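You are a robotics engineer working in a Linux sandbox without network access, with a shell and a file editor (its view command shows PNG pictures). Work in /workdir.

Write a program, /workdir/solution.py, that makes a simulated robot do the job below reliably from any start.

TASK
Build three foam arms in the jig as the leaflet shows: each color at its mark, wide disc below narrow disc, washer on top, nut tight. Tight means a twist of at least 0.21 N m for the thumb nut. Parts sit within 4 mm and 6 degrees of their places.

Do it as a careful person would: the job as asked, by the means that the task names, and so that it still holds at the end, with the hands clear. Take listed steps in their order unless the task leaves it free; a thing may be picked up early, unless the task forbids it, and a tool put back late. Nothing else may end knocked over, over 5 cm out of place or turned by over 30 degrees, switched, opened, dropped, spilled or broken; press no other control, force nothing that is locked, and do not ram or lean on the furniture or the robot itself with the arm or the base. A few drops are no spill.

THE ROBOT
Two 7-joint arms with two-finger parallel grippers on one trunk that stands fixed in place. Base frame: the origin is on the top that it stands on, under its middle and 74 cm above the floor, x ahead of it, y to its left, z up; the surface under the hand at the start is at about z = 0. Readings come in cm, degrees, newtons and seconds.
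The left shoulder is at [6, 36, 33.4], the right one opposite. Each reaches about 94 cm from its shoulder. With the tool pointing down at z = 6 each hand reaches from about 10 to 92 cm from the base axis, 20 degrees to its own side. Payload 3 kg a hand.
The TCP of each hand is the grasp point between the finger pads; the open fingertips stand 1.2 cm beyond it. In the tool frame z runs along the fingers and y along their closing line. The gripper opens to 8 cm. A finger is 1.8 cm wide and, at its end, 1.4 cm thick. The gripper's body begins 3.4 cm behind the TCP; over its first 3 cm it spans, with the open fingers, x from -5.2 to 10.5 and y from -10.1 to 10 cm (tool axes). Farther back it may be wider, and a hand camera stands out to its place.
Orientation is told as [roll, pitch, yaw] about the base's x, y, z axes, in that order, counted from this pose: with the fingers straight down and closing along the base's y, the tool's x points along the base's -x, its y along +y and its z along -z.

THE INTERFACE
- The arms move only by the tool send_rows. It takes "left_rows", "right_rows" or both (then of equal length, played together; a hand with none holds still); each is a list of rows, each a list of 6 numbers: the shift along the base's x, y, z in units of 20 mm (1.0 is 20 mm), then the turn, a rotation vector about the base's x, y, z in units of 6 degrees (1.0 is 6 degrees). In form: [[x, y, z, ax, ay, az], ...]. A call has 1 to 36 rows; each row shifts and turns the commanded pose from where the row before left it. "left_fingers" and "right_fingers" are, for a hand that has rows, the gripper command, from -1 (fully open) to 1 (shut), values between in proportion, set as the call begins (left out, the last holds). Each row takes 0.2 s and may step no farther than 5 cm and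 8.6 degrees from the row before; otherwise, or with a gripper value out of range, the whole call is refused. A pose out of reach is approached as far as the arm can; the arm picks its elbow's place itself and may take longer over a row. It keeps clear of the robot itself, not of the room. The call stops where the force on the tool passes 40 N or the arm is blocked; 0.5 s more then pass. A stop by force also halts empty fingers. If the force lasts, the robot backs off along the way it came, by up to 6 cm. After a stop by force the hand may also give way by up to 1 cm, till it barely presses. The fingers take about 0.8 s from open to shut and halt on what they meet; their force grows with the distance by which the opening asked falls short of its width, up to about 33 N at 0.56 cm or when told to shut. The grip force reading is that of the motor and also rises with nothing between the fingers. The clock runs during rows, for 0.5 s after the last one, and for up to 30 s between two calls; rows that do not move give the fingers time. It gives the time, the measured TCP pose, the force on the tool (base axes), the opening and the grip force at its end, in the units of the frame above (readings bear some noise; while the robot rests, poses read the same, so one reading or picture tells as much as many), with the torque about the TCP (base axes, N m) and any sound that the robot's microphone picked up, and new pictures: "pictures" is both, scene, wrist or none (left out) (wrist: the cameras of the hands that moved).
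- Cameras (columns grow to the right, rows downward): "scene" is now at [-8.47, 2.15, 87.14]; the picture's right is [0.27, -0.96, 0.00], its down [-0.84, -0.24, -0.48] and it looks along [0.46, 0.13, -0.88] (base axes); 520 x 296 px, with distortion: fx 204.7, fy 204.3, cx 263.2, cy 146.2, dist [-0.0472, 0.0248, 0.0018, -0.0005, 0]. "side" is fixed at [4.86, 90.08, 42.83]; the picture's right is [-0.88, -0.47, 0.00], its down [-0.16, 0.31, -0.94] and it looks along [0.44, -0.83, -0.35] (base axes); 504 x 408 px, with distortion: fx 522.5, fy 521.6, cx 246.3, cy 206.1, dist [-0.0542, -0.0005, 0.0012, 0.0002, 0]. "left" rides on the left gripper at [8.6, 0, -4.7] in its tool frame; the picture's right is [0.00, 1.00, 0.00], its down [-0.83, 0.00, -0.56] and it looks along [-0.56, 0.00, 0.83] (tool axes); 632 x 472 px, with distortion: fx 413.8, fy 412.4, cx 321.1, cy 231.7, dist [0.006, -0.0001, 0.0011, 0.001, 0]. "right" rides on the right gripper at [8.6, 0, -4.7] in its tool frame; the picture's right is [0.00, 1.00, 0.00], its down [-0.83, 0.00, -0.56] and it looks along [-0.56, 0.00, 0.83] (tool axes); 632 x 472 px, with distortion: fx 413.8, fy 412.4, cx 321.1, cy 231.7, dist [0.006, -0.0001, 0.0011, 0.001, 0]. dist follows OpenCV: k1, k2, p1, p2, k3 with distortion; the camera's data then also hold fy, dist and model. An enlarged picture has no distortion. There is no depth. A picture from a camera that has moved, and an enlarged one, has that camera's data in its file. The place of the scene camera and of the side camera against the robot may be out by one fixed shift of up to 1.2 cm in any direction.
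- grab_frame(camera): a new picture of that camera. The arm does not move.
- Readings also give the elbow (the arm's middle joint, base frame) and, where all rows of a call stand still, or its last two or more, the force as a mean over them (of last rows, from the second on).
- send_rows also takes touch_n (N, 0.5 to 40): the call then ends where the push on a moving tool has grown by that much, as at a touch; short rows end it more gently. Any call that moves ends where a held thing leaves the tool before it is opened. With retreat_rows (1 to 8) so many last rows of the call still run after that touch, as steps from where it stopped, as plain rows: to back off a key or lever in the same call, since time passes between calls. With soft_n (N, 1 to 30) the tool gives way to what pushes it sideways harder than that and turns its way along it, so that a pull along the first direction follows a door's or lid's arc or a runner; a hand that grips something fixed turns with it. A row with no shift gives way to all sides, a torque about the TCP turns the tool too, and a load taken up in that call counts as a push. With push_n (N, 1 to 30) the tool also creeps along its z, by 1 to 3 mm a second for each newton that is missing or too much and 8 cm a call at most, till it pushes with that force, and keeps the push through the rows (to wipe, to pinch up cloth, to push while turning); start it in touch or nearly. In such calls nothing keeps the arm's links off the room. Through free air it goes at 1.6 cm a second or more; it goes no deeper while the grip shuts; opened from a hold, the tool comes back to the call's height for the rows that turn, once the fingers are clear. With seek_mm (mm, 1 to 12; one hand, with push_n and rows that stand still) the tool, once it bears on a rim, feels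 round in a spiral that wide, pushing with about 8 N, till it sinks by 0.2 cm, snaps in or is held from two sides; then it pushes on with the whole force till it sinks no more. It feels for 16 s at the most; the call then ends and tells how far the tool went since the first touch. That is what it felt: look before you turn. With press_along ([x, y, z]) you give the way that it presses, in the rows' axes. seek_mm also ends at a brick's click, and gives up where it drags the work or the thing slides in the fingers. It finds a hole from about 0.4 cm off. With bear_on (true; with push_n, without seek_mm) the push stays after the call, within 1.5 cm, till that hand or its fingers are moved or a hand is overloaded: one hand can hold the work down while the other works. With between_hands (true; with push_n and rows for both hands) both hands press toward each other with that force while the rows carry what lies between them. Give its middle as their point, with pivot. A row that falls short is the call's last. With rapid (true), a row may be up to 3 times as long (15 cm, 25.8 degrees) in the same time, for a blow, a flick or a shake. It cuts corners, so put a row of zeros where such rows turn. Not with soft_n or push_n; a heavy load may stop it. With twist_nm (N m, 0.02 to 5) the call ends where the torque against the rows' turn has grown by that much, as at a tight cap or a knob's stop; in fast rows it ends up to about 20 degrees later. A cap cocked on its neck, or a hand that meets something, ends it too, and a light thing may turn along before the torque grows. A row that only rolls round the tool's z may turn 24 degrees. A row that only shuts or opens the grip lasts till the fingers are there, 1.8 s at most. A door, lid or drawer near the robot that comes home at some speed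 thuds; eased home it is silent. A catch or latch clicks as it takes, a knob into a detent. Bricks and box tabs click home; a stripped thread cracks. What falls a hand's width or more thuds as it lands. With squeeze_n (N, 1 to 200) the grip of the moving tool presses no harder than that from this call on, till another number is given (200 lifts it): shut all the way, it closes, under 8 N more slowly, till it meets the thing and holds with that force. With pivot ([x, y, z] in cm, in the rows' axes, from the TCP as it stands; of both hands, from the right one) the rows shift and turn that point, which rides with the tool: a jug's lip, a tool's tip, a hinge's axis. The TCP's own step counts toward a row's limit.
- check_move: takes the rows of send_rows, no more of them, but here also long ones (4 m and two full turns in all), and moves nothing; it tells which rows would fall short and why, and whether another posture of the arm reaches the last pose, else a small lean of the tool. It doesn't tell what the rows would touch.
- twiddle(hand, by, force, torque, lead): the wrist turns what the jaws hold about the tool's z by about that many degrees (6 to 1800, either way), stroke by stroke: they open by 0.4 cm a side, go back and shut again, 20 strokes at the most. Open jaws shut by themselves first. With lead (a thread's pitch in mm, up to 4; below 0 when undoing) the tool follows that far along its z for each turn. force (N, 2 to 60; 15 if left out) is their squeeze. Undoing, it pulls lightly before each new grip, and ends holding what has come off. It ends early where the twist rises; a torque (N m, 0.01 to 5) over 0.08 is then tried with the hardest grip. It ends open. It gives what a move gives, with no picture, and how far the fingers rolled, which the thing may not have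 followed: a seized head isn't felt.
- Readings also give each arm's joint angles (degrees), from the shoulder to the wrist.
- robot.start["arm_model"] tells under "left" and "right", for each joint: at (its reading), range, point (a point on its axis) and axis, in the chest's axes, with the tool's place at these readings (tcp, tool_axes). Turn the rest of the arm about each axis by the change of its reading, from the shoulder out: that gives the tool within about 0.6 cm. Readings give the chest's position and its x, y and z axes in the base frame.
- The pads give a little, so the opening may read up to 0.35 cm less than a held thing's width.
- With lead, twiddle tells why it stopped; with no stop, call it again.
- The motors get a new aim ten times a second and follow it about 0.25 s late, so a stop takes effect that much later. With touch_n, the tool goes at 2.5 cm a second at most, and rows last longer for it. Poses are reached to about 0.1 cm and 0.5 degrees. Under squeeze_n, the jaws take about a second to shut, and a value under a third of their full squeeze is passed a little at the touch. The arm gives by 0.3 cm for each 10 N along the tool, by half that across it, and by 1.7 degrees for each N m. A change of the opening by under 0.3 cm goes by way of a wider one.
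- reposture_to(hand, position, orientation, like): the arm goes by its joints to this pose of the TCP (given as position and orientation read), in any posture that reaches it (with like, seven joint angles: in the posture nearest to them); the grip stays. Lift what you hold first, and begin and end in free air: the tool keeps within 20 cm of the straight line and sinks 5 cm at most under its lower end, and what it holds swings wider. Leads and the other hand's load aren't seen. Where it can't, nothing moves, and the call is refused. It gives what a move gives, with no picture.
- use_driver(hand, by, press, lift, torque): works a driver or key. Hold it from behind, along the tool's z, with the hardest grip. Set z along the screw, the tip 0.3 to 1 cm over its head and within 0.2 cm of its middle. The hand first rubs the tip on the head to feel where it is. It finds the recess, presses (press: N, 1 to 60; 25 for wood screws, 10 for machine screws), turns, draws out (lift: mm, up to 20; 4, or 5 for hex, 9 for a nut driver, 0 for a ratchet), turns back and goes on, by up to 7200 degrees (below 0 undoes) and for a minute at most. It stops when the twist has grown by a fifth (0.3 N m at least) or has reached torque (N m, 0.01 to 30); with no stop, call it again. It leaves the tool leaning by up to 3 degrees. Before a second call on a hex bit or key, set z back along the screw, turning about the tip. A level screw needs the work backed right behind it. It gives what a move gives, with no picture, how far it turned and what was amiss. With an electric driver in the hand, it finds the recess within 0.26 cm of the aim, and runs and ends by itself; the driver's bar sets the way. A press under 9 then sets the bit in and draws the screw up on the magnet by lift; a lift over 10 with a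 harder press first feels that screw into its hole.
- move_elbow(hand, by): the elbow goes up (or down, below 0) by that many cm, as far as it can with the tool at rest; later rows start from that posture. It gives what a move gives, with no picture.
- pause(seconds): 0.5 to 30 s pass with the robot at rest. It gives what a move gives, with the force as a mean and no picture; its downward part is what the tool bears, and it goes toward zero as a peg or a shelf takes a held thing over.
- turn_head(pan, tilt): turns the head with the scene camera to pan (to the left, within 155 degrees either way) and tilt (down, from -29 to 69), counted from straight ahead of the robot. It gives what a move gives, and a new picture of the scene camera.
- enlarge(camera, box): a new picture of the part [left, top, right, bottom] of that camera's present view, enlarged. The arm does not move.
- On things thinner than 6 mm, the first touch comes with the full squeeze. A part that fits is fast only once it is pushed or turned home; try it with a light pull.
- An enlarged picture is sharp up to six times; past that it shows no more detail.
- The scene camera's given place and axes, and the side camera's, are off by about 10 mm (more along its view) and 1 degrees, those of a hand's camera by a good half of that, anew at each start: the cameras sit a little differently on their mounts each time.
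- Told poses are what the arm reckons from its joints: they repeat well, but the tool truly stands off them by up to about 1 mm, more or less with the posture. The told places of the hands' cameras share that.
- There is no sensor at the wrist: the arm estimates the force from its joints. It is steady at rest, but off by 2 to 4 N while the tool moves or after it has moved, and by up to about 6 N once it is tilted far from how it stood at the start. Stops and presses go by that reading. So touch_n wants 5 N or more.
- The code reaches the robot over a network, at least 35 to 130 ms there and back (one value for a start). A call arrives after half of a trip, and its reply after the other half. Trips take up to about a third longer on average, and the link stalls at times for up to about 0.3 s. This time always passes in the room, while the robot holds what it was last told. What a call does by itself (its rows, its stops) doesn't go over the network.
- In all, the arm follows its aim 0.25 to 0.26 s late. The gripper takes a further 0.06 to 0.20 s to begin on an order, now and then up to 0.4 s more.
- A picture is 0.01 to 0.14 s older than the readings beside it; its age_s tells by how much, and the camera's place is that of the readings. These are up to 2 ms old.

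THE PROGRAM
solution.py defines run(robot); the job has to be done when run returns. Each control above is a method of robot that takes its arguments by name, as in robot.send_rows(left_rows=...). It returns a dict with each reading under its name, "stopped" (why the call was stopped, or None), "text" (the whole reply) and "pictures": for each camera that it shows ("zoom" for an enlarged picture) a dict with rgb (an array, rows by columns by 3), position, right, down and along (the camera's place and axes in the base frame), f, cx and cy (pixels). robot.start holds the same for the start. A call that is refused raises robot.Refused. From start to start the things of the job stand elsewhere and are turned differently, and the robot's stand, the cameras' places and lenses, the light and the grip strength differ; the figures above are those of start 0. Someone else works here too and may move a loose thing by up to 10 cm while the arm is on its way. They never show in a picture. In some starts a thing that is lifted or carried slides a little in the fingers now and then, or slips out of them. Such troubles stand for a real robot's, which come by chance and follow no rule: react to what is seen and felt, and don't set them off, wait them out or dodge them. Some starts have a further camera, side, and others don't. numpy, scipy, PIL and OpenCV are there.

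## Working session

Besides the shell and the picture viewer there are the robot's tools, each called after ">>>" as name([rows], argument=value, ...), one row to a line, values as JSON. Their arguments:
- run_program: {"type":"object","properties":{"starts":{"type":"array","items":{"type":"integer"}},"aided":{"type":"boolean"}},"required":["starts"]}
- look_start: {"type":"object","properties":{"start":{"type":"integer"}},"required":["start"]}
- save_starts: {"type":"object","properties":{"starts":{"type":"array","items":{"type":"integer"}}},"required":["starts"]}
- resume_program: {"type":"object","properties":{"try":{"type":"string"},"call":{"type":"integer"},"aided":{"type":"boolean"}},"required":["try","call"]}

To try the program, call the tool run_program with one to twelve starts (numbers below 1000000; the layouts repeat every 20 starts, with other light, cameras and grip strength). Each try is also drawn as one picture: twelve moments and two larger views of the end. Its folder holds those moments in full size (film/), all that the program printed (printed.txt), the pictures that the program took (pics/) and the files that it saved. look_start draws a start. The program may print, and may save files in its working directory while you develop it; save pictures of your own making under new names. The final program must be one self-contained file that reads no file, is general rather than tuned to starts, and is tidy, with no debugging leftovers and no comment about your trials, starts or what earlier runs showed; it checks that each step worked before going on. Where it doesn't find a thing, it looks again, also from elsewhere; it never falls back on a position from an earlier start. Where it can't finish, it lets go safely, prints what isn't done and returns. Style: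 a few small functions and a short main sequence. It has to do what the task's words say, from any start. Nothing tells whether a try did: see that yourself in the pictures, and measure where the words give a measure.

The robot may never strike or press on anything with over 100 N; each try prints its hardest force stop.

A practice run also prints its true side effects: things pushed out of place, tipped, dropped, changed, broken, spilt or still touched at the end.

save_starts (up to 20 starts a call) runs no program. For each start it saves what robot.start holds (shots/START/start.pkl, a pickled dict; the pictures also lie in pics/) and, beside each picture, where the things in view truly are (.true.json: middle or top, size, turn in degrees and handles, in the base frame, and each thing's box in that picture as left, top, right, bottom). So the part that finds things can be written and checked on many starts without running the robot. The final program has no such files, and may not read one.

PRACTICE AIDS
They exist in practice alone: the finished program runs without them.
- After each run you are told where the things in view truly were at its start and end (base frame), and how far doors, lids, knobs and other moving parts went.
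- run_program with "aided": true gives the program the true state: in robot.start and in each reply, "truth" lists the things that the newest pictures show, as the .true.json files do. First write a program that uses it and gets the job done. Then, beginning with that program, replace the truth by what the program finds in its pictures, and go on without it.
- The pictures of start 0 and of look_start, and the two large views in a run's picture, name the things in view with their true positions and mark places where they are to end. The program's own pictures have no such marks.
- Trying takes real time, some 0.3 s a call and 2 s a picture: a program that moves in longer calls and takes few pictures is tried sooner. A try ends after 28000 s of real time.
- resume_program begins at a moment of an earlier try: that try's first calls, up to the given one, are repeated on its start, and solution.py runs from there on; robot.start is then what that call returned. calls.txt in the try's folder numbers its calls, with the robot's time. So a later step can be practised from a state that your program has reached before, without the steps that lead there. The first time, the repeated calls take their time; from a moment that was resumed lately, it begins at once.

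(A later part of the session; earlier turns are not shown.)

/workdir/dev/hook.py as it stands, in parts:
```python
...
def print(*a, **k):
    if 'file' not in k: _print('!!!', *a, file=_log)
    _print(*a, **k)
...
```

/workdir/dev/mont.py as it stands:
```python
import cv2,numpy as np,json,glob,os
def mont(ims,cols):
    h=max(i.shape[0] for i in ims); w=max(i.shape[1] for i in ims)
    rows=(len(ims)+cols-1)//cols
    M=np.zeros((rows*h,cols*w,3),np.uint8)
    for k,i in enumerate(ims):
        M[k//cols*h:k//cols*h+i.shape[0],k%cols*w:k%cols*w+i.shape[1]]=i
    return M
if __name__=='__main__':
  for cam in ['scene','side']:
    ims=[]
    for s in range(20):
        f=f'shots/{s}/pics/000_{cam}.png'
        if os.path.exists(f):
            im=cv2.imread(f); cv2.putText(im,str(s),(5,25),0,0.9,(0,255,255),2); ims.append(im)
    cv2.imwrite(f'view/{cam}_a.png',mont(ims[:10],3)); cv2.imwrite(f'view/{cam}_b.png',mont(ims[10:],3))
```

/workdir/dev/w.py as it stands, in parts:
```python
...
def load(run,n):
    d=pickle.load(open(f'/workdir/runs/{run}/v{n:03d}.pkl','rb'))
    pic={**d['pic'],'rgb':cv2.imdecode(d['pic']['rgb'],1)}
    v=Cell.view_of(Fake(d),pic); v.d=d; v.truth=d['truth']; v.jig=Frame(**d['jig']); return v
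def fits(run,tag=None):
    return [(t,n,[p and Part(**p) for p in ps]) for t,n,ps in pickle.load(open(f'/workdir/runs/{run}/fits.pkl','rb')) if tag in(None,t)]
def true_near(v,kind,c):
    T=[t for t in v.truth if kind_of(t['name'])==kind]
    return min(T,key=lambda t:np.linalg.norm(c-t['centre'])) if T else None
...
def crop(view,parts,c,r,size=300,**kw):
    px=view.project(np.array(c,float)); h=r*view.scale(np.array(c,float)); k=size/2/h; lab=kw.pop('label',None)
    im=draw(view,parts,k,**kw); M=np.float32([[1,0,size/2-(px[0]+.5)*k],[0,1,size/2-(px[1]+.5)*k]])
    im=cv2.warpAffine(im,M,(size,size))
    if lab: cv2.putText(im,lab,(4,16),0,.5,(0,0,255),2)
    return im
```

```bash
cd /workdir && cat dev/hook.py dev/w.py dev/lg.sh dev/build.sh dev/ed.py; ls; ls runs 2>/dev/null | tail
```

```text
# ================= dev hook
import pickle as _pk, time as _tm, traceback as _tb
np.set_printoptions(precision=2, suppress=True, linewidth=220)
_log = open('log.txt', 'w', buffering=1)
_G = {'n': 0, 'truth': [], 'cell': None, 'calls': 0, 'pic': 0}
def L(*a): print('%6.1f' % (_G['cell'].now['clock'] if _G['cell'] else 0), *a, file=_log)
def _kind(n): return 'spindle' if 'spindle' in n else n.replace('foam ', '').replace('thick ', '').replace('thumb ', '')
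def _err(p):
    T = [t for t in _G['truth'] if _kind(t['name']) == p.kind]
    if not T: return ''
    t = min(T, key=lambda t: np.linalg.norm(p.centre - t['centre']))
    return 'ERR %s truetilt %s' % (p.centre - t['centre'], t['tilt'])
def P(p): return 'None' if p is None else '%s %s tilt %.1f sh %.2f %s' % (p.kind, p.centre, p.tilt, p.share, _err(p))
class _R:
    def __init__(s, r): s.r = r; s.start = r.start; s.Refused = r.Refused
    def __getattr__(s, name):
        def f(**k):
            _G['calls'] += 1
            o = getattr(s.r, name)(**k)
            if o.get('truth'): _G['truth'] = o['truth']
            if name not in ('grab_frame', 'enlarge'):
                c = _G['cell']; h = c.arm.name
                extra = [l for l in o['text'].split('\n') if not l.startswith(('left_', 'right_', 'clock', 'chest', 'head pan')) and 'joints allow' not in l]
                opt = {a: (round(b, 2) if isinstance(b, float) else b) for a, b in k.items() if a.split('_')[-1] not in ('rows', 'position', 'orientation', 'like', 'hand', 'along')}
                print('%6.1f    #%d' % (o['clock'], _G['calls']), name[:6], h[0], len(k.get(h + '_rows', [])), opt, o[h + '_position'], 'q', np.round(o[h + '_joint angles']).astype(int), 'F', o[h + '_contact_force'], 'Mz', o[h + '_moment'][2], 'w', o[h + '_grip_width'], *extra, file=_log)
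                if 'like' in k and abs(np.array(k['like']) - o[h + '_joint angles']).max() > 5: L('!! posture differs', np.round(k['like']))
            return o
        return f
_view_of = Cell.view_of
def _vo(self, picture):
    v = _view_of(self, picture); _G['pic'] += 1; v.n = _G['pic']
    _pk.dump(dict(pic={**picture, 'rgb': cv2.imencode('.png', picture['rgb'])[1]}, mount=self.arm.mount, cast=self.arm.cast, pose=self.pose(), width=self.reading('grip_width'), hand=self.arm.name, held=self.held and vars(self.held), jig=vars(self.arm.jig or self.jig), truth=_G['truth'], call=_G['calls']), open('v%03d.pkl' % v.n, 'wb'))
    return v
Cell.view_of = _vo
_fits = []
def _wrap(name, show):
    f = globals()[name]
    def g(*a, **k):
        t = _tm.process_time()
        try: o = f(*a, **k)
        except Setback: L(name, 'raised; last view', _G['pic']); raise
        L(name, show(o, *a), 'cpu %.1f' % (_tm.process_time() - t)); return o
    globals()[name] = g
def _rec(tag, view, *parts):
    _fits.append((tag, view.n, [p and vars(p) for p in parts])); _pk.dump(_fits, open('fits.pkl', 'wb')); return 'v%d' % view.n
_wrap('identify', lambda o, v, jig, kind, point, *a: '%s %s %s -> %s' % (_rec('identify', v, o), kind, point, P(o)))
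_wrap('refit', lambda o, v, p: '%s %s moved %s' % (_rec('refit', v, o, p), P(o), o.centre - p.centre))
_wrap('sight_stack', lambda o, c, v, col, step: '%s %s off %s' % (_rec('stack', v, o), P(o), o.centre - c.seated(col, step).centre))
_wrap('measure_held', lambda o, c, v: '%s %s intool %s %s' % (_rec('held', v, c.held.out_of(*c.pose())), P(c.held.out_of(*c.pose())), c.held.centre, c.held.axis))
_wrap('calibrate', lambda o, c, arm: '%s %s %.2f mount %s cast %s %s' % (arm.name, arm.jig.origin, arm.jig.yaw, arm.mount, arm.cast, c.marks))
_wrap('survey', lambda o, c: '%s %s' % (c.leaflet, sorted(p.kind for p in c.loose)))
_put_on = put_on
def put_on(cell, colour, step):
    L('=====', colour, step, 'call', _G['calls'])
    state = {k: v for k, v in vars(cell).items() if k not in ('robot', 'now', 'tried')}
    try: _pk.dump(_plain(state), open('state%04d.pkl' % _G['calls'], 'wb'))
    except Exception as e: L('no state', e)
    return _put_on(cell, colour, step)
def _plain(x):
    if isinstance(x, (Part, Frame, Arm)): return (type(x).__name__, _plain(vars(x)))
    if isinstance(x, dict): return {k: _plain(v) for k, v in x.items()}
    if isinstance(x, list): return [_plain(v) for v in x]
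    return x
_init = Cell.__init__
def _ci(self, robot): _init(self, robot); _G['cell'] = self
Cell.__init__ = _ci
_print = print
def print(*a, **k):
    if 'file' not in k: _print('!!!', *a, file=_log)
    _print(*a, **k)
_run = run
def run(robot):
    try: _run(_R(robot))
    except Exception: print(_tb.format_exc())
    L('END cpu %.0f calls %d' % (_tm.process_time(), _G['calls']))
"""offline helpers for hook-saved views"""
import glob,pickle,time,sys,os
import numpy as np,cv2
exec(''.join(open(f).read() for f in sorted(glob.glob('/workdir/src/[a-f]_*.py'))))
from mont import mont
np.set_printoptions(precision=2,suppress=True,linewidth=220)
def kind_of(n): return 'spindle' if 'spindle' in n else n.replace('foam ','').replace('thick ','').replace('thumb ','')
class Fake:
    def __init__(s,d): s.d=d; s.arm=s; s.mount=d['mount']; s.cast=d['cast']; s.held=d['held'] and Part(**d['held'])
    def pose(s): return s.d['pose']
    def reading(s,n): return s.d['width']
def load(run,n):
    d=pickle.load(open(f'/workdir/runs/{run}/v{n:03d}.pkl','rb'))
    pic={**d['pic'],'rgb':cv2.imdecode(d['pic']['rgb'],1)}
    v=Cell.view_of(Fake(d),pic); v.d=d; v.truth=d['truth']; v.jig=Frame(**d['jig']); return v
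def fits(run,tag=None):
    return [(t,n,[p and Part(**p) for p in ps]) for t,n,ps in pickle.load(open(f'/workdir/runs/{run}/fits.pkl','rb')) if tag in(None,t)]
def true_near(v,kind,c):
    T=[t for t in v.truth if kind_of(t['name'])==kind]
    return min(T,key=lambda t:np.linalg.norm(c-t['centre'])) if T else None
def draw(view,parts,k=1,gain=1.3,label=None):
    im=cv2.resize(np.uint8(np.clip(view.rgb[...,::-1]*gain,0,255)),None,fx=k,fy=k,interpolation=cv2.INTER_CUBIC if k>1 else cv2.INTER_AREA)
    for p in parts:
        if p is None: continue
        P,_,f=outline_of(p,view)
        for q in (view.project(P[f>0])+.5)*k-.5: cv2.circle(im,tuple(int(a) for a in np.round(q)),0 if k<2 else 1,(0,255,255),-1)
    if label: cv2.putText(im,label,(4,16),0,.5,(0,0,255),2)
    return im
def crop(view,parts,c,r,size=300,**kw):
    px=view.project(np.array(c,float)); h=r*view.scale(np.array(c,float)); k=size/2/h; lab=kw.pop('label',None)
    im=draw(view,parts,k,**kw); M=np.float32([[1,0,size/2-(px[0]+.5)*k],[0,1,size/2-(px[1]+.5)*k]])
    im=cv2.warpAffine(im,M,(size,size))
    if lab: cv2.putText(im,lab,(4,16),0,.5,(0,0,255),2)
    return im
#!/bin/bash
# lg.sh run t0 t1 [grep-v pattern]: compact log between two clock times
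awk -v a=$2 -v b=$3 '{t=($1=="!!!")?$3:$1} t+0>=a && t+0<=b' /workdir/runs/$1/log.txt | sed -e "s/np.float64//g; s/'squeeze_n': 200, //; s/'//g; s/send_r/r/; s/ cpu [0-9.]*//; s/  */ /g; s/left_fingers/f/; s/right_fingers/f/; s/the commanded pose.*//; s/measure_held/held/; s/truetilt/tt/; s/ {}//" | grep -vE "${4:-zzzz}" | if [ -z "$Q" ]; then sed -E 's/ q \[[^]]*\]//'; else cat; fi | cut -c1-${W:-175}
#!/bin/bash
# build.sh [hook files] : solution.py = src/* (+ dev hooks)
cd /workdir; cat src/[a-f]_*.py "$@" > solution.py
A,B,C,D,Ee,F=['/workdir/src/'+x for x in('a_base.py','b_vision.py','c_things.py','d_arm.py','e_cell.py','f_task.py')]
def sub(f,a,b,n=1):
    s=open(f).read(); assert s.count(a)>=1,(f,a); s=s.replace(a,b) if n==0 else s.replace(a,b,n); open(f,'w').write(s)
def redef(f,name,new):
    """replace a top-level def/class by name"""
    import re
    s=open(f).read(); m=re.search(r'^(def|class) %s\b.*?(?=^\S|\Z)'%name,s,re.S|re.M); assert m,name
    tail=len(m[0])-len(m[0].rstrip('\n'))
    open(f,'w').write(s[:m.start()]+(new.strip('\n')+'\n'*tail if new else '')+s[m.end():])
dev
m.png
pics
runs
shots
solution.py
src
start0
view
015_start0
015_start10
015_start17
015_start8
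016_start0
016_start10
016_start17
016_start2
016_start4
016_start8
```

View /workdir/m.png

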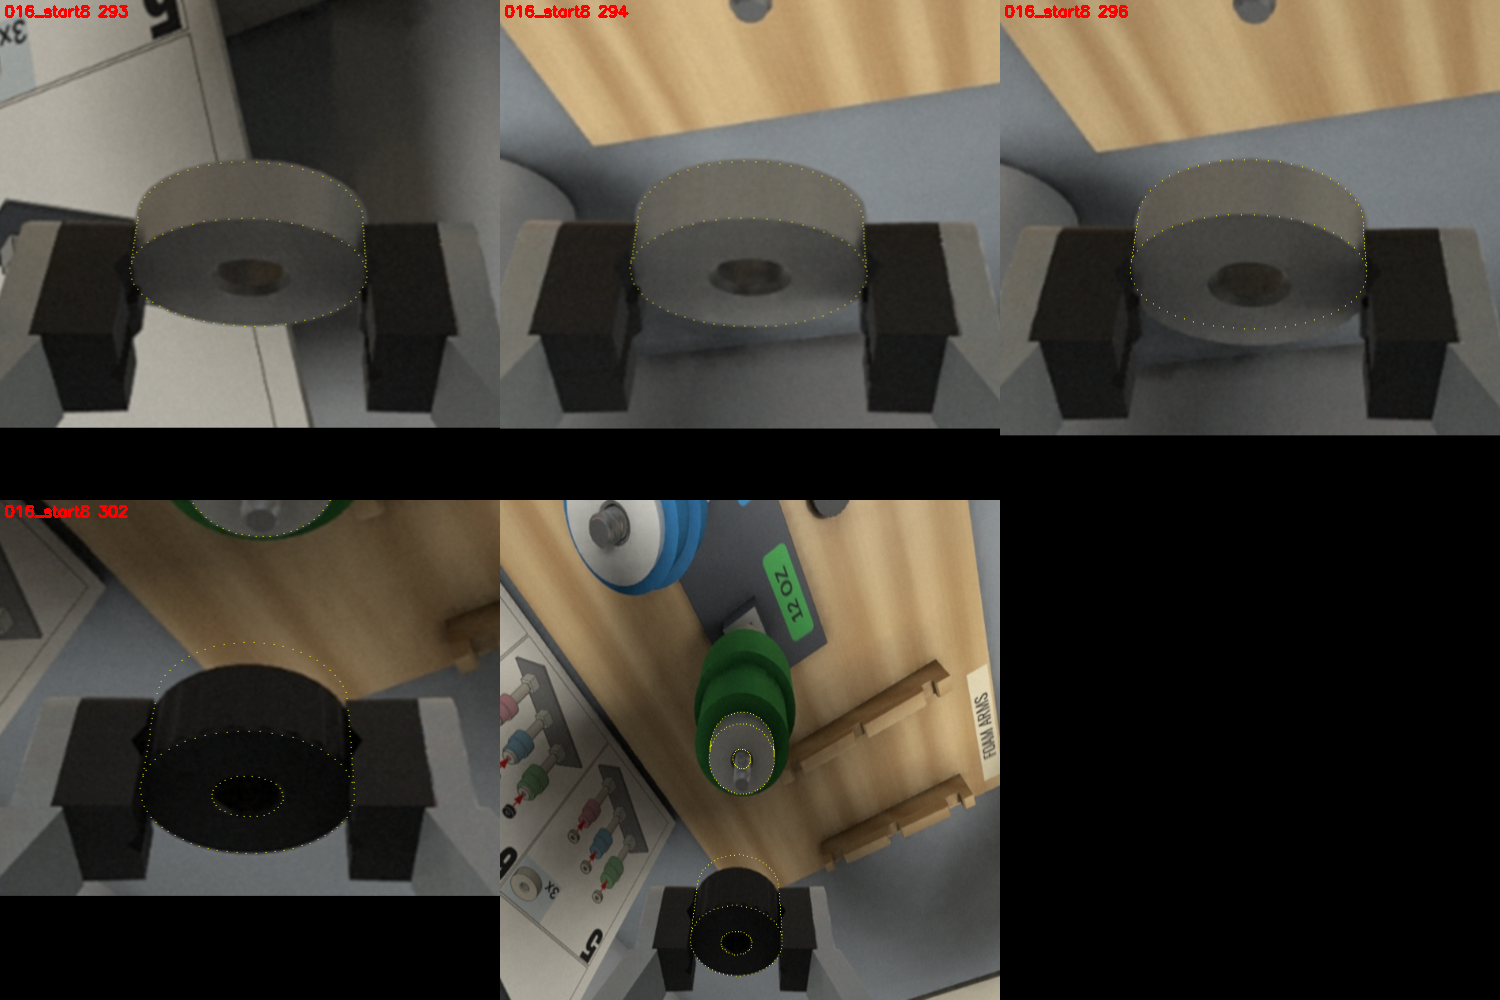

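```bash
cd /workdir && cat dev/n4.py; ls runs/016_start0 | grep -v '^v[0-9]' ; ls runs/016_start0/film; cat start0/pics/000_scene.json | head -40; ls dev
```

```text
import sys,re; sys.path.insert(0,'/workdir/dev')
from w import *
ims=[]
for run,n in (('016_start8',293),('016_start8',294),('016_start8',296),('016_start8',302)):
    v=load(run,n); P=[ps[0] for t,k,ps in fits(run) if k in (n,n+1) and t in('held','stack')]
    ims.append(crop(v,P,P[0].centre,3.5,500,label=f'{run} {n}')); 
    print(n,v.d['mount'],P[0].into(*v.d['pose']).centre)
v=load('016_start8',302); ims+= [cv2.resize(draw(v,P),(500,500))]
cv2.imwrite('/workdir/m.png',mont(ims,3))
calls.txt
film
film.png
fits.pkl
log.txt
pics
printed.txt
solution.py
state0065.pkl
state0089.pkl
state0105.pkl
state0127.pkl
state0138.pkl
state0149.pkl
state0160.pkl
state0171.pkl
state0182.pkl
state0193.pkl
state0204.pkl
state0215.pkl
00_0s.png
01_17s.png
02_41s.png
03_61s.png
04_79s.png
05_101s.png
06_121s.png
07_160s.png
08_209s.png
09_250s.png
10_353s.png
11_424s.png
{"position": [-8.47, 2.15, 87.14], "right": [0.2747, -0.9615, 0.0], "down": [-0.8428, -0.2407, -0.4814], "along": [0.4629, 0.1322, -0.8765], "f": 204.7, "cx": 263.2, "cy": 146.2, "fy": 204.3, "dist": [-0.0472, 0.0248, 0.0018, -0.0005, 0], "model": "radial", "age_s": 0.048}base.py
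build.sh
c1.py
data.py
e1.py
e2.py
e3.py
e4.py
e5.py
e6.py
e7.py
e8.py
e9.py
ed.py
ex.py
hook.py
k2.py
kin.py
lg.sh
mk.sh
mock.py
mockall.sh
mont.py
n1.py
n2.py
n3.py
n4.py
t1.py
t10.py
t2.py
t3.py
t4.py
t5.py
t6.py
t7.py
t8.py
t9.py
v.py
w.py
```

```bash
cd /workdir && cat > dev/n5.py <<'EOF'
import sys,re; sys.path.insert(0,'/workdir/dev')
from w import *
ims=[]
for s in (2,4,8,17,0):
    run=f'016_start{s}'; FF=fits(run)
    for i,(t,n,ps) in enumerate(FF):
        if t=='stack' and i and FF[i-1][0]=='held' and FF[i-1][1]==n-1 and FF[i-1][2][0].kind in('nut','washer'):
            h=FF[i-1][2][0]; v=load(run,n); pl,ax=v.d['pose']; st=ps[0]
            th=true_near(v,h.kind,h.centre); ts=true_near(v,st.kind,st.centre)
            if not th or not ts: continue
            eh=(h.centre-th['centre'])@ax; es=(st.centre-ts['centre'])@ax
            print(s,n,v.d['hand'][0],h.kind[:4],'held err',eh,'sh %.2f'%h.share,'tt',th['tilt'],'esttilt %.1f'%h.tilt,'stack err',es,'net',(eh-es)[:2],'true intool',(th['centre']-pl)@ax)
            if h.kind=='nut' and len(ims)<12: ims.append(crop(v,[h],h.centre,2.6,330,gain=2.5,label=f'{s} {n}'))
cv2.imwrite('/workdir/m.png',mont(ims,4))
print(th)
EOF
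OMP_NUM_THREADS=1 python3 -u dev/n5.py; grep -h "held.*spindle" runs/016_start*/log.txt | wc -l; for s in 0 2 4 8 10 17; do awk '/=====/{p=($4=="spindle")} p&&/reposs?t|repost/{print $4}' runs/016_start$s/log.txt | tr -d '\n'; echo; done
```

```text
2 254 r wash held err [-0.13  0.06  0.03] sh 0.97 tt 0 esttilt 0.1 stack err [-0.16 -0.02  0.09] net [0.03 0.08] true intool [ 0.12 -0.02  1.01]
2 260 r wash held err [-0.19  0.05 -0.02] sh 0.89 tt 1 esttilt 0.2 stack err [-0.17 -0.01  0.09] net [-0.02  0.06] true intool [ 0.17 -0.01  1.36]
2 266 r wash held err [-0.    0.04  0.01] sh 0.90 tt 0 esttilt 0.3 stack err [ 0.   -0.02  0.09] net [-0.01  0.05] true intool [0.06 0.03 1.02]
2 272 l nut held err [-0.    0.   -0.07] sh 0.69 tt 0 esttilt 0.2 stack err [-0.04 -0.02  0.  ] net [0.04 0.02] true intool [0.08 0.01 0.73]
2 291 l nut held err [ 0.11  0.05 -0.05] sh 0.69 tt 1 esttilt 0.2 stack err [-0.12  0.02  0.01] net [0.23 0.03] true intool [ 0.06 -0.03  0.68]
2 309 l nut held err [ 0.14  0.07 -0.16] sh 0.67 tt 1 esttilt 0.7 stack err [0.03 0.01 0.01] net [0.11 0.06] true intool [ 0.02 -0.13  0.83]
4 259 l wash held err [-0.02 -0.08 -0.06] sh 0.94 tt 0 esttilt 0.1 stack err [-0.06 -0.08  0.04] net [ 0.04 -0.01] true intool [0.02 0.06 1.02]
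4 265 l wash held err [-0.04 -0.04 -0.05] sh 0.89 tt 0 esttilt 0.1 stack err [0.03 0.01 0.04] net [-0.07 -0.04] true intool [0.07 0.05 1.03]
4 271 l wash held err [ 0.06 -0.03 -0.05] sh 0.95 tt 0 esttilt 0.3 stack err [0.04 0.02 0.04] net [ 0.02 -0.05] true intool [-0.05  0.06  1.47]
4 277 l nut held err [-0.06  0.07  0.01] sh 0.79 tt 0 esttilt 0.5 stack err [-0.01  0.04 -0.01] net [-0.05  0.03] true intool [ 0.09 -0.04  0.7 ]
4 297 l nut held err [-0.05  0.07 -0.02] sh 0.82 tt 0 esttilt 0.4 stack err [ 0.04  0.06 -0.01] net [-0.09  0.01] true intool [-0.01 -0.05  0.79]
4 316 l nut held err [-0.13  0.06  0.03] sh 0.87 tt 0 esttilt 0.3 stack err [ 0.03  0.06 -0.01] net [-0.15  0.  ] true intool [ 0.14 -0.    0.67]
8 283 l wash held err [-0.02 -0.05 -0.05] sh 0.84 tt 0 esttilt 0.3 stack err [-0.03 -0.    0.02] net [ 0.01 -0.05] true intool [0.05 0.05 0.99]
8 289 l wash held err [-0.04 -0.07 -0.09] sh 0.92 tt 0 esttilt 0.1 stack err [ 0.01 -0.02  0.02] net [-0.05 -0.05] true intool [0.07 0.01 1.05]
8 295 l wash held err [-0.28 -0.02  0.08] sh 0.82 tt 1 esttilt 0.2 stack err [-0.05  0.01  0.03] net [-0.23 -0.03] true intool [0.11 0.01 1.2 ]
8 297 l wash held err [-0.32 -0.02  0.24] sh 0.80 tt 4 esttilt 1.0 stack err [-0.05 -0.04  0.03] net [-0.26  0.02] true intool [0.13 0.   1.08]
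8 303 l nut held err [-0.17 -0.08 -0.01] sh 0.77 tt 0 esttilt 0.1 stack err [-0.04 -0.04 -0.03] net [-0.14 -0.04] true intool [0.12 0.01 0.76]
8 305 l nut held err [-0.21 -0.05  0.01] sh 0.74 tt 0 esttilt 0.4 stack err [-0.1  -0.1  -0.03] net [-0.11  0.05] true intool [ 0.13 -0.03  0.76]
8 307 l nut held err [-0.13 -0.04  0.07] sh 0.78 tt 0 esttilt 0.4 stack err [-0.1  -0.11 -0.03] net [-0.03  0.06] true intool [ 0.05 -0.03  0.68]
8 309 l nut held err [-0.15 -0.1  -0.06] sh 0.76 tt 0 esttilt 0.1 stack err [-0.15 -0.09 -0.03] net [-0.   -0.01] true intool [0.05 0.01 0.78]
8 316 l nut held err [-0.13 -0.09 -0.08] sh 0.73 tt 0 esttilt 0.1 stack err [-0.02 -0.08 -0.03] net [-0.1  -0.01] true intool [0.03 0.03 0.81]
8 323 r nut held err [-0.03 -0.05  0.01] sh 0.89 tt 0 esttilt 0.1 stack err [ 0.11  0.03 -0.03] net [-0.14 -0.08] true intool [0.03 0.09 0.73]
17 225 r wash held err [ 0.    0.01 -0.02] sh 0.96 tt 0 esttilt 0.2 stack err [-0.05  0.03  0.04] net [ 0.05 -0.02] true intool [-0.03  0.01  1.07]
17 231 l wash held err [-0.02 -0.12 -0.07] sh 0.84 tt 0 esttilt 0.4 stack err [-0.02 -0.04  0.04] net [ 0.   -0.07] true intool [0.12 0.1  0.99]
17 237 l wash held err [-0.16  0.02  0.11] sh 0.77 tt 1 esttilt 0.5 stack err [-0.09  0.04  0.04] net [-0.08 -0.02] true intool [0.02 0.01 1.03]
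17 243 r nut held err [-0.02  0.02 -0.07] sh 0.81 tt 0 esttilt 0.1 stack err [-0.04  0.05 -0.01] net [ 0.02 -0.04] true intool [-0.08 -0.04  0.82]
17 250 r nut held err [-0.09  0.01 -0.01] sh 0.84 tt 0 esttilt 0.0 stack err [-0.01  0.03 -0.01] net [-0.08 -0.02] true intool [-0.04 -0.02  0.73]
17 257 r nut held err [-0.05 -0.02 -0.02] sh 0.85 tt 0 esttilt 0.1 stack err [-0.03  0.01 -0.01] net [-0.01 -0.03] true intool [-0.08  0.04  0.72]
{'name': 'thumb nut', 'centre': [36.0, 6.0, 23.3], 'size': [2.8, 2.8, 1.4], 'yaw': 175.0, 'tilt': 0, 'foot_top_z': [22.6, 24.0]}
106
llllllllllllllll
rrlllrrrrrrrrrrrr
rrlllrrrrrrrrrrrr
lllllrrrrrllrrrrrrrrrrrrrllllllrrr
rrlllrrrrrlllrrrrrrrrrrrrrrrrrrrrrrrrrrrrrrrrrrrrrrrrrrrrrrrrrrrrrr
lllllllllllllrrrrrrlllrrrrrrrrrrrrrrrrrrrrllls:rrrrrr
```

View /workdir/m.png

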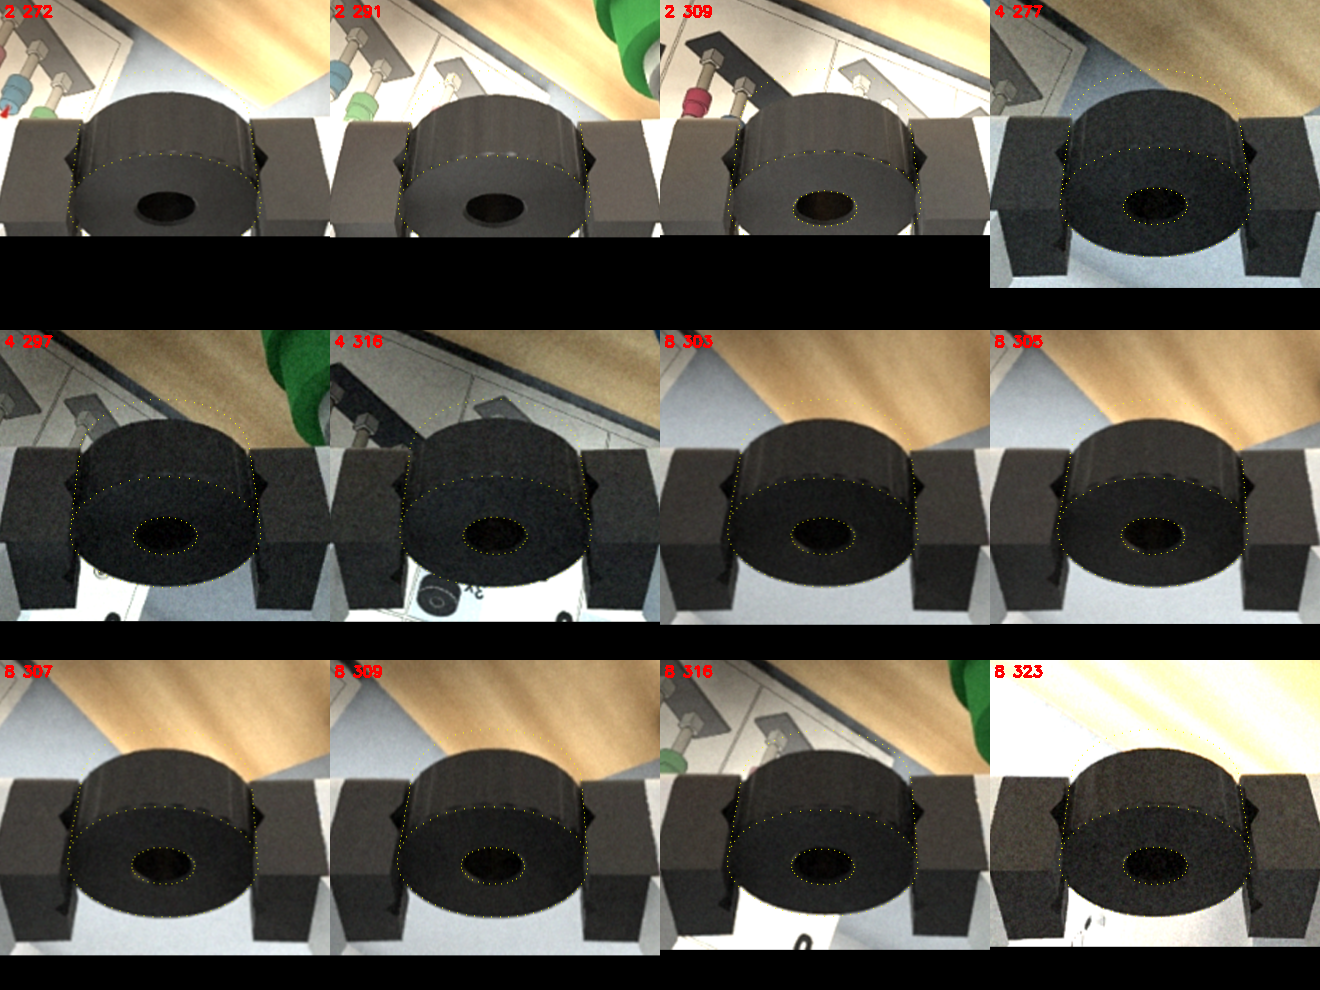

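```bash
cd /workdir && grep -n "=====" runs/016_start8/log.txt | tail -4; W=150 bash dev/lg.sh 016_start8 800 905 "identify|sight_stack" | head -70
```

```text
584: 663.6 ===== green nut call 572
595: 687.6 ===== green nut call 581
656: 814.2 ===== blue nut call 639
725: 942.7 ===== pink nut call 705
 800.1 #635 r l 1 {f: 1.0} [36.1, 14.07, 18.27] F [-0.5, -0.1, -0.9] Mz 0.02 w 2.7
 811.9 #636 twiddl l 0 {by: 150, force: 33, torque: 0.33, lead: 1.25} [36.11, 14.09, 18.25] F [-0.6, 0.0, -0.8] Mz 0.03 w 4.21 fingers rolled: 17.0 st
 813.2 #637 r l 1 {f: -0.1} [36.11, 14.08, 18.25] F [-0.6, -0.1, -0.9] Mz 0.01 w 4.38
 814.2 #638 r l 2 [36.1, 14.08, 24.06] F [-0.6, 0.1, -1.8] Mz 0.08 w 4.38
 814.2 ===== blue nut call 639
 818.1 #640 repost l 0 [24.1, -2.52, 24.07] F [0.0, -0.2, -0.8] Mz 0.04 w 4.38
 819.5 #641 r l 4 {f: -1.0} [24.11, -2.59, 8.6] F [-1.2, -0.2, 0.8] Mz 0.0 w 8.0
 819.5 refit v312 nut [24.04 -2.49 1.9 ] tilt 0.0 sh 0.86 ERR [ 0.04 0.01 -0. ] tt 0 moved [-0.07 0.04 0. ]
 821.0 #643 r l 1 {f: -0.1} [24.01, -2.46, 6.62] F [-0.6, -1.0, -0.6] Mz 0.06 w 4.38
 821.0 refit v313 nut [24.04 -2.48 1.9 ] tilt 0.0 sh 0.72 ERR [ 0.04 0.02 -0. ] tt 0 moved [-0. 0.01 0. ]
 823.4 #645 r l 4 {touch_n: 12} [24.09, -2.47, 2.64] F [-0.4, -1.0, 0.7] Mz 0.26 w 4.38
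 824.6 #646 r l 1 {f: 1.0} [24.09, -2.46, 2.65] F [-0.5, -0.7, 0.5] Mz 0.09 w 2.64
 825.6 #647 r l 2 [24.08, -2.48, 4.58] F [-0.4, -0.5, -1.6] Mz 0.06 w 2.64
 827.3 #648 r l 5 [24.03, -2.52, 24.09] F [-0.2, -0.8, -2.6] Mz 0.01 w 2.64
 827.3 held v314 nut [24.04 -2.43 23.33] tilt 0.5 sh 0.79 ERR [0.04 0.07 0.03] tt 0 intool [-0.05 -0.07 0.76] [-0.01 -0.01 -1. ]
 834.3 #650 repost l 0 [35.93, 5.0, 24.01] F [-0.7, -1.7, -1.2] Mz 0.05 w 2.64
 834.3 held v315 nut [36.05 5.02 23.28] tilt 0.1 sh 0.73 ERR [ 0.15 0.02 -0.02] tt 0 intool [-0.1 -0.06 0.73] [-0.01 -0.01 -1. ]
 835.6 #653 r l 1 [36.01, 4.88, 19.79] F [-1.2, -0.4, -0.5] Mz 0.17 w 2.64
 836.5 #654 r l 1 [35.88, 4.94, 19.81] F [-0.9, -1.1, -1.5] Mz 0.04 w 2.64
 838.1 #655 r l 5 {push_n: 5} [35.95, 4.91, 18.88] F [-1.0, 0.1, 5.2] Mz 0.16 w 2.64
 839.5 #656 r l 1 {f: -0.1} [35.94, 4.92, 18.88] F [-0.5, -0.9, 0.1] Mz 0.24 w 4.44
 840.6 #657 r l 2 [35.9, 4.99, 23.83] F [-0.8, 0.2, -2.2] Mz 0.11 w 4.44
 841.7 #659 repost l 0 [35.99, 4.95, 23.97] F [-1.0, 0.2, -1.8] Mz 0.01 w 4.44
 842.7 #660 r l 2 {f: -0.1} [36.22, 4.96, 19.04] F [-0.8, 0.0, 0.4] Mz 0.09 w 4.44
 844.9 #661 r l 1 {squeeze_n: 10, f: 1.0} [36.21, 4.97, 19.03] F [-0.5, 0.2, 0.0] Mz 0.08 w 2.67
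 849.0 #662 r l 12 {push_n: 4} [36.23, 4.95, 18.91] F [0.1, -0.5, 3.6] Mz 0.03 w 2.67
 850.5 #663 r l 1 {f: -0.1} [36.21, 4.94, 18.91] F [0.4, -0.6, -1.7] Mz 0.13 w 4.38
 853.5 #664 r l 12 [36.25, 5.0, 18.77] F [0.6, -0.3, -0.1] Mz 0.0 w 4.38
 854.4 #665 r l 1 {f: -0.1} [36.15, 5.01, 18.82] F [0.5, -0.4, 0.2] Mz 0.06 w 4.38
 856.4 #666 r l 1 {squeeze_n: 10, f: 1.0} [36.15, 5.01, 18.81] F [0.5, -0.5, 0.3] Mz 0.08 w 2.78
 859.4 #667 r l 12 [36.14, 4.92, 18.8] F [-0.8, -0.2, -0.9] Mz 0.03 w 2.78
 860.5 #668 r l 1 {f: -0.1} [36.15, 5.05, 18.87] F [-0.7, -0.8, -1.1] Mz 0.06 w 4.38
 863.5 #669 r l 12 [36.17, 4.99, 18.84] F [0.6, -1.0, -0.5] Mz 0.11 w 4.38
 864.3 #670 r l 1 {f: -0.1} [36.15, 4.98, 18.83] F [0.3, -0.9, -1.0] Mz 0.07 w 4.38
 866.4 #671 r l 1 {squeeze_n: 10, f: 1.0} [36.16, 4.98, 18.82] F [0.1, -1.1, -0.8] Mz 0.09 w 2.7
 869.6 #672 r l 12 [36.15, 4.95, 18.73] F [-1.7, 0.3, -0.8] Mz 0.08 w 2.67
 870.8 #673 r l 1 {f: -0.1} [36.13, 4.94, 18.8] F [-1.6, -0.6, -0.6] Mz 0.08 w 4.38
 873.9 #674 r l 12 [36.16, 4.97, 18.83] F [-2.0, -0.4, -0.6] Mz 0.1 w 4.38
 874.7 #675 r l 1 {f: -0.1} [36.18, 4.98, 18.68] F [-1.9, 0.1, -0.4] Mz 0.08 w 4.38
 876.7 #676 r l 1 {squeeze_n: 10, f: 1.0} [36.19, 4.97, 18.68] F [-1.7, 0.2, -0.7] Mz 0.06 w 2.78
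 879.8 #677 r l 12 [36.17, 4.97, 18.63] F [-1.1, -0.2, -0.7] Mz 0.07 w 2.78
 880.8 #678 r l 1 {f: -0.1} [36.17, 4.97, 18.65] F [-0.5, -0.2, -0.4] Mz 0.03 w 4.38
 883.8 #679 r l 12 [36.19, 5.01, 18.71] F [0.0, -1.2, -2.0] Mz -0.01 w 4.38
 884.6 #680 r l 1 {f: -0.1} [36.18, 4.9, 18.56] F [0.5, -0.8, -1.0] Mz 0.09 w 4.38
 886.9 #681 r l 1 {squeeze_n: 10, f: 1.0} [36.17, 4.88, 18.53] F [0.8, -0.4, -0.7] Mz 0.15 w 2.7
 890.1 #682 r l 12 [36.14, 4.87, 18.54] F [-0.1, -0.8, -0.5] Mz 0.1 w 2.7
 891.3 #683 r l 1 {f: -0.1} [36.15, 4.88, 18.52] F [-0.2, -0.8, -0.5] Mz 0.08 w 4.38
 894.3 #684 r l 12 [36.17, 4.95, 18.59] F [-1.1, -0.7, -1.6] Mz 0.02 w 4.38
 895.2 #685 r l 1 {f: -0.1} [36.15, 4.95, 18.47] F [-1.2, -0.3, -0.4] Mz 0.11 w 4.38
 897.2 #686 r l 1 {squeeze_n: 10, f: 1.0} [36.15, 4.95, 18.47] F [-1.2, -0.4, -0.3] Mz 0.22 w 2.78
 900.2 #687 r l 12 [36.12, 4.93, 18.41] F [0.0, 0.0, -0.7] Mz 0.15 w 2.78
 901.3 #688 r l 1 {f: -0.1} [36.15, 4.94, 18.48] F [-0.1, 0.0, -0.8] Mz 0.04 w 4.38
 904.3 #689 r l 12 [36.13, 5.0, 18.48] F [0.0, 0.1, -0.5] Mz 0.06 w 4.38
```

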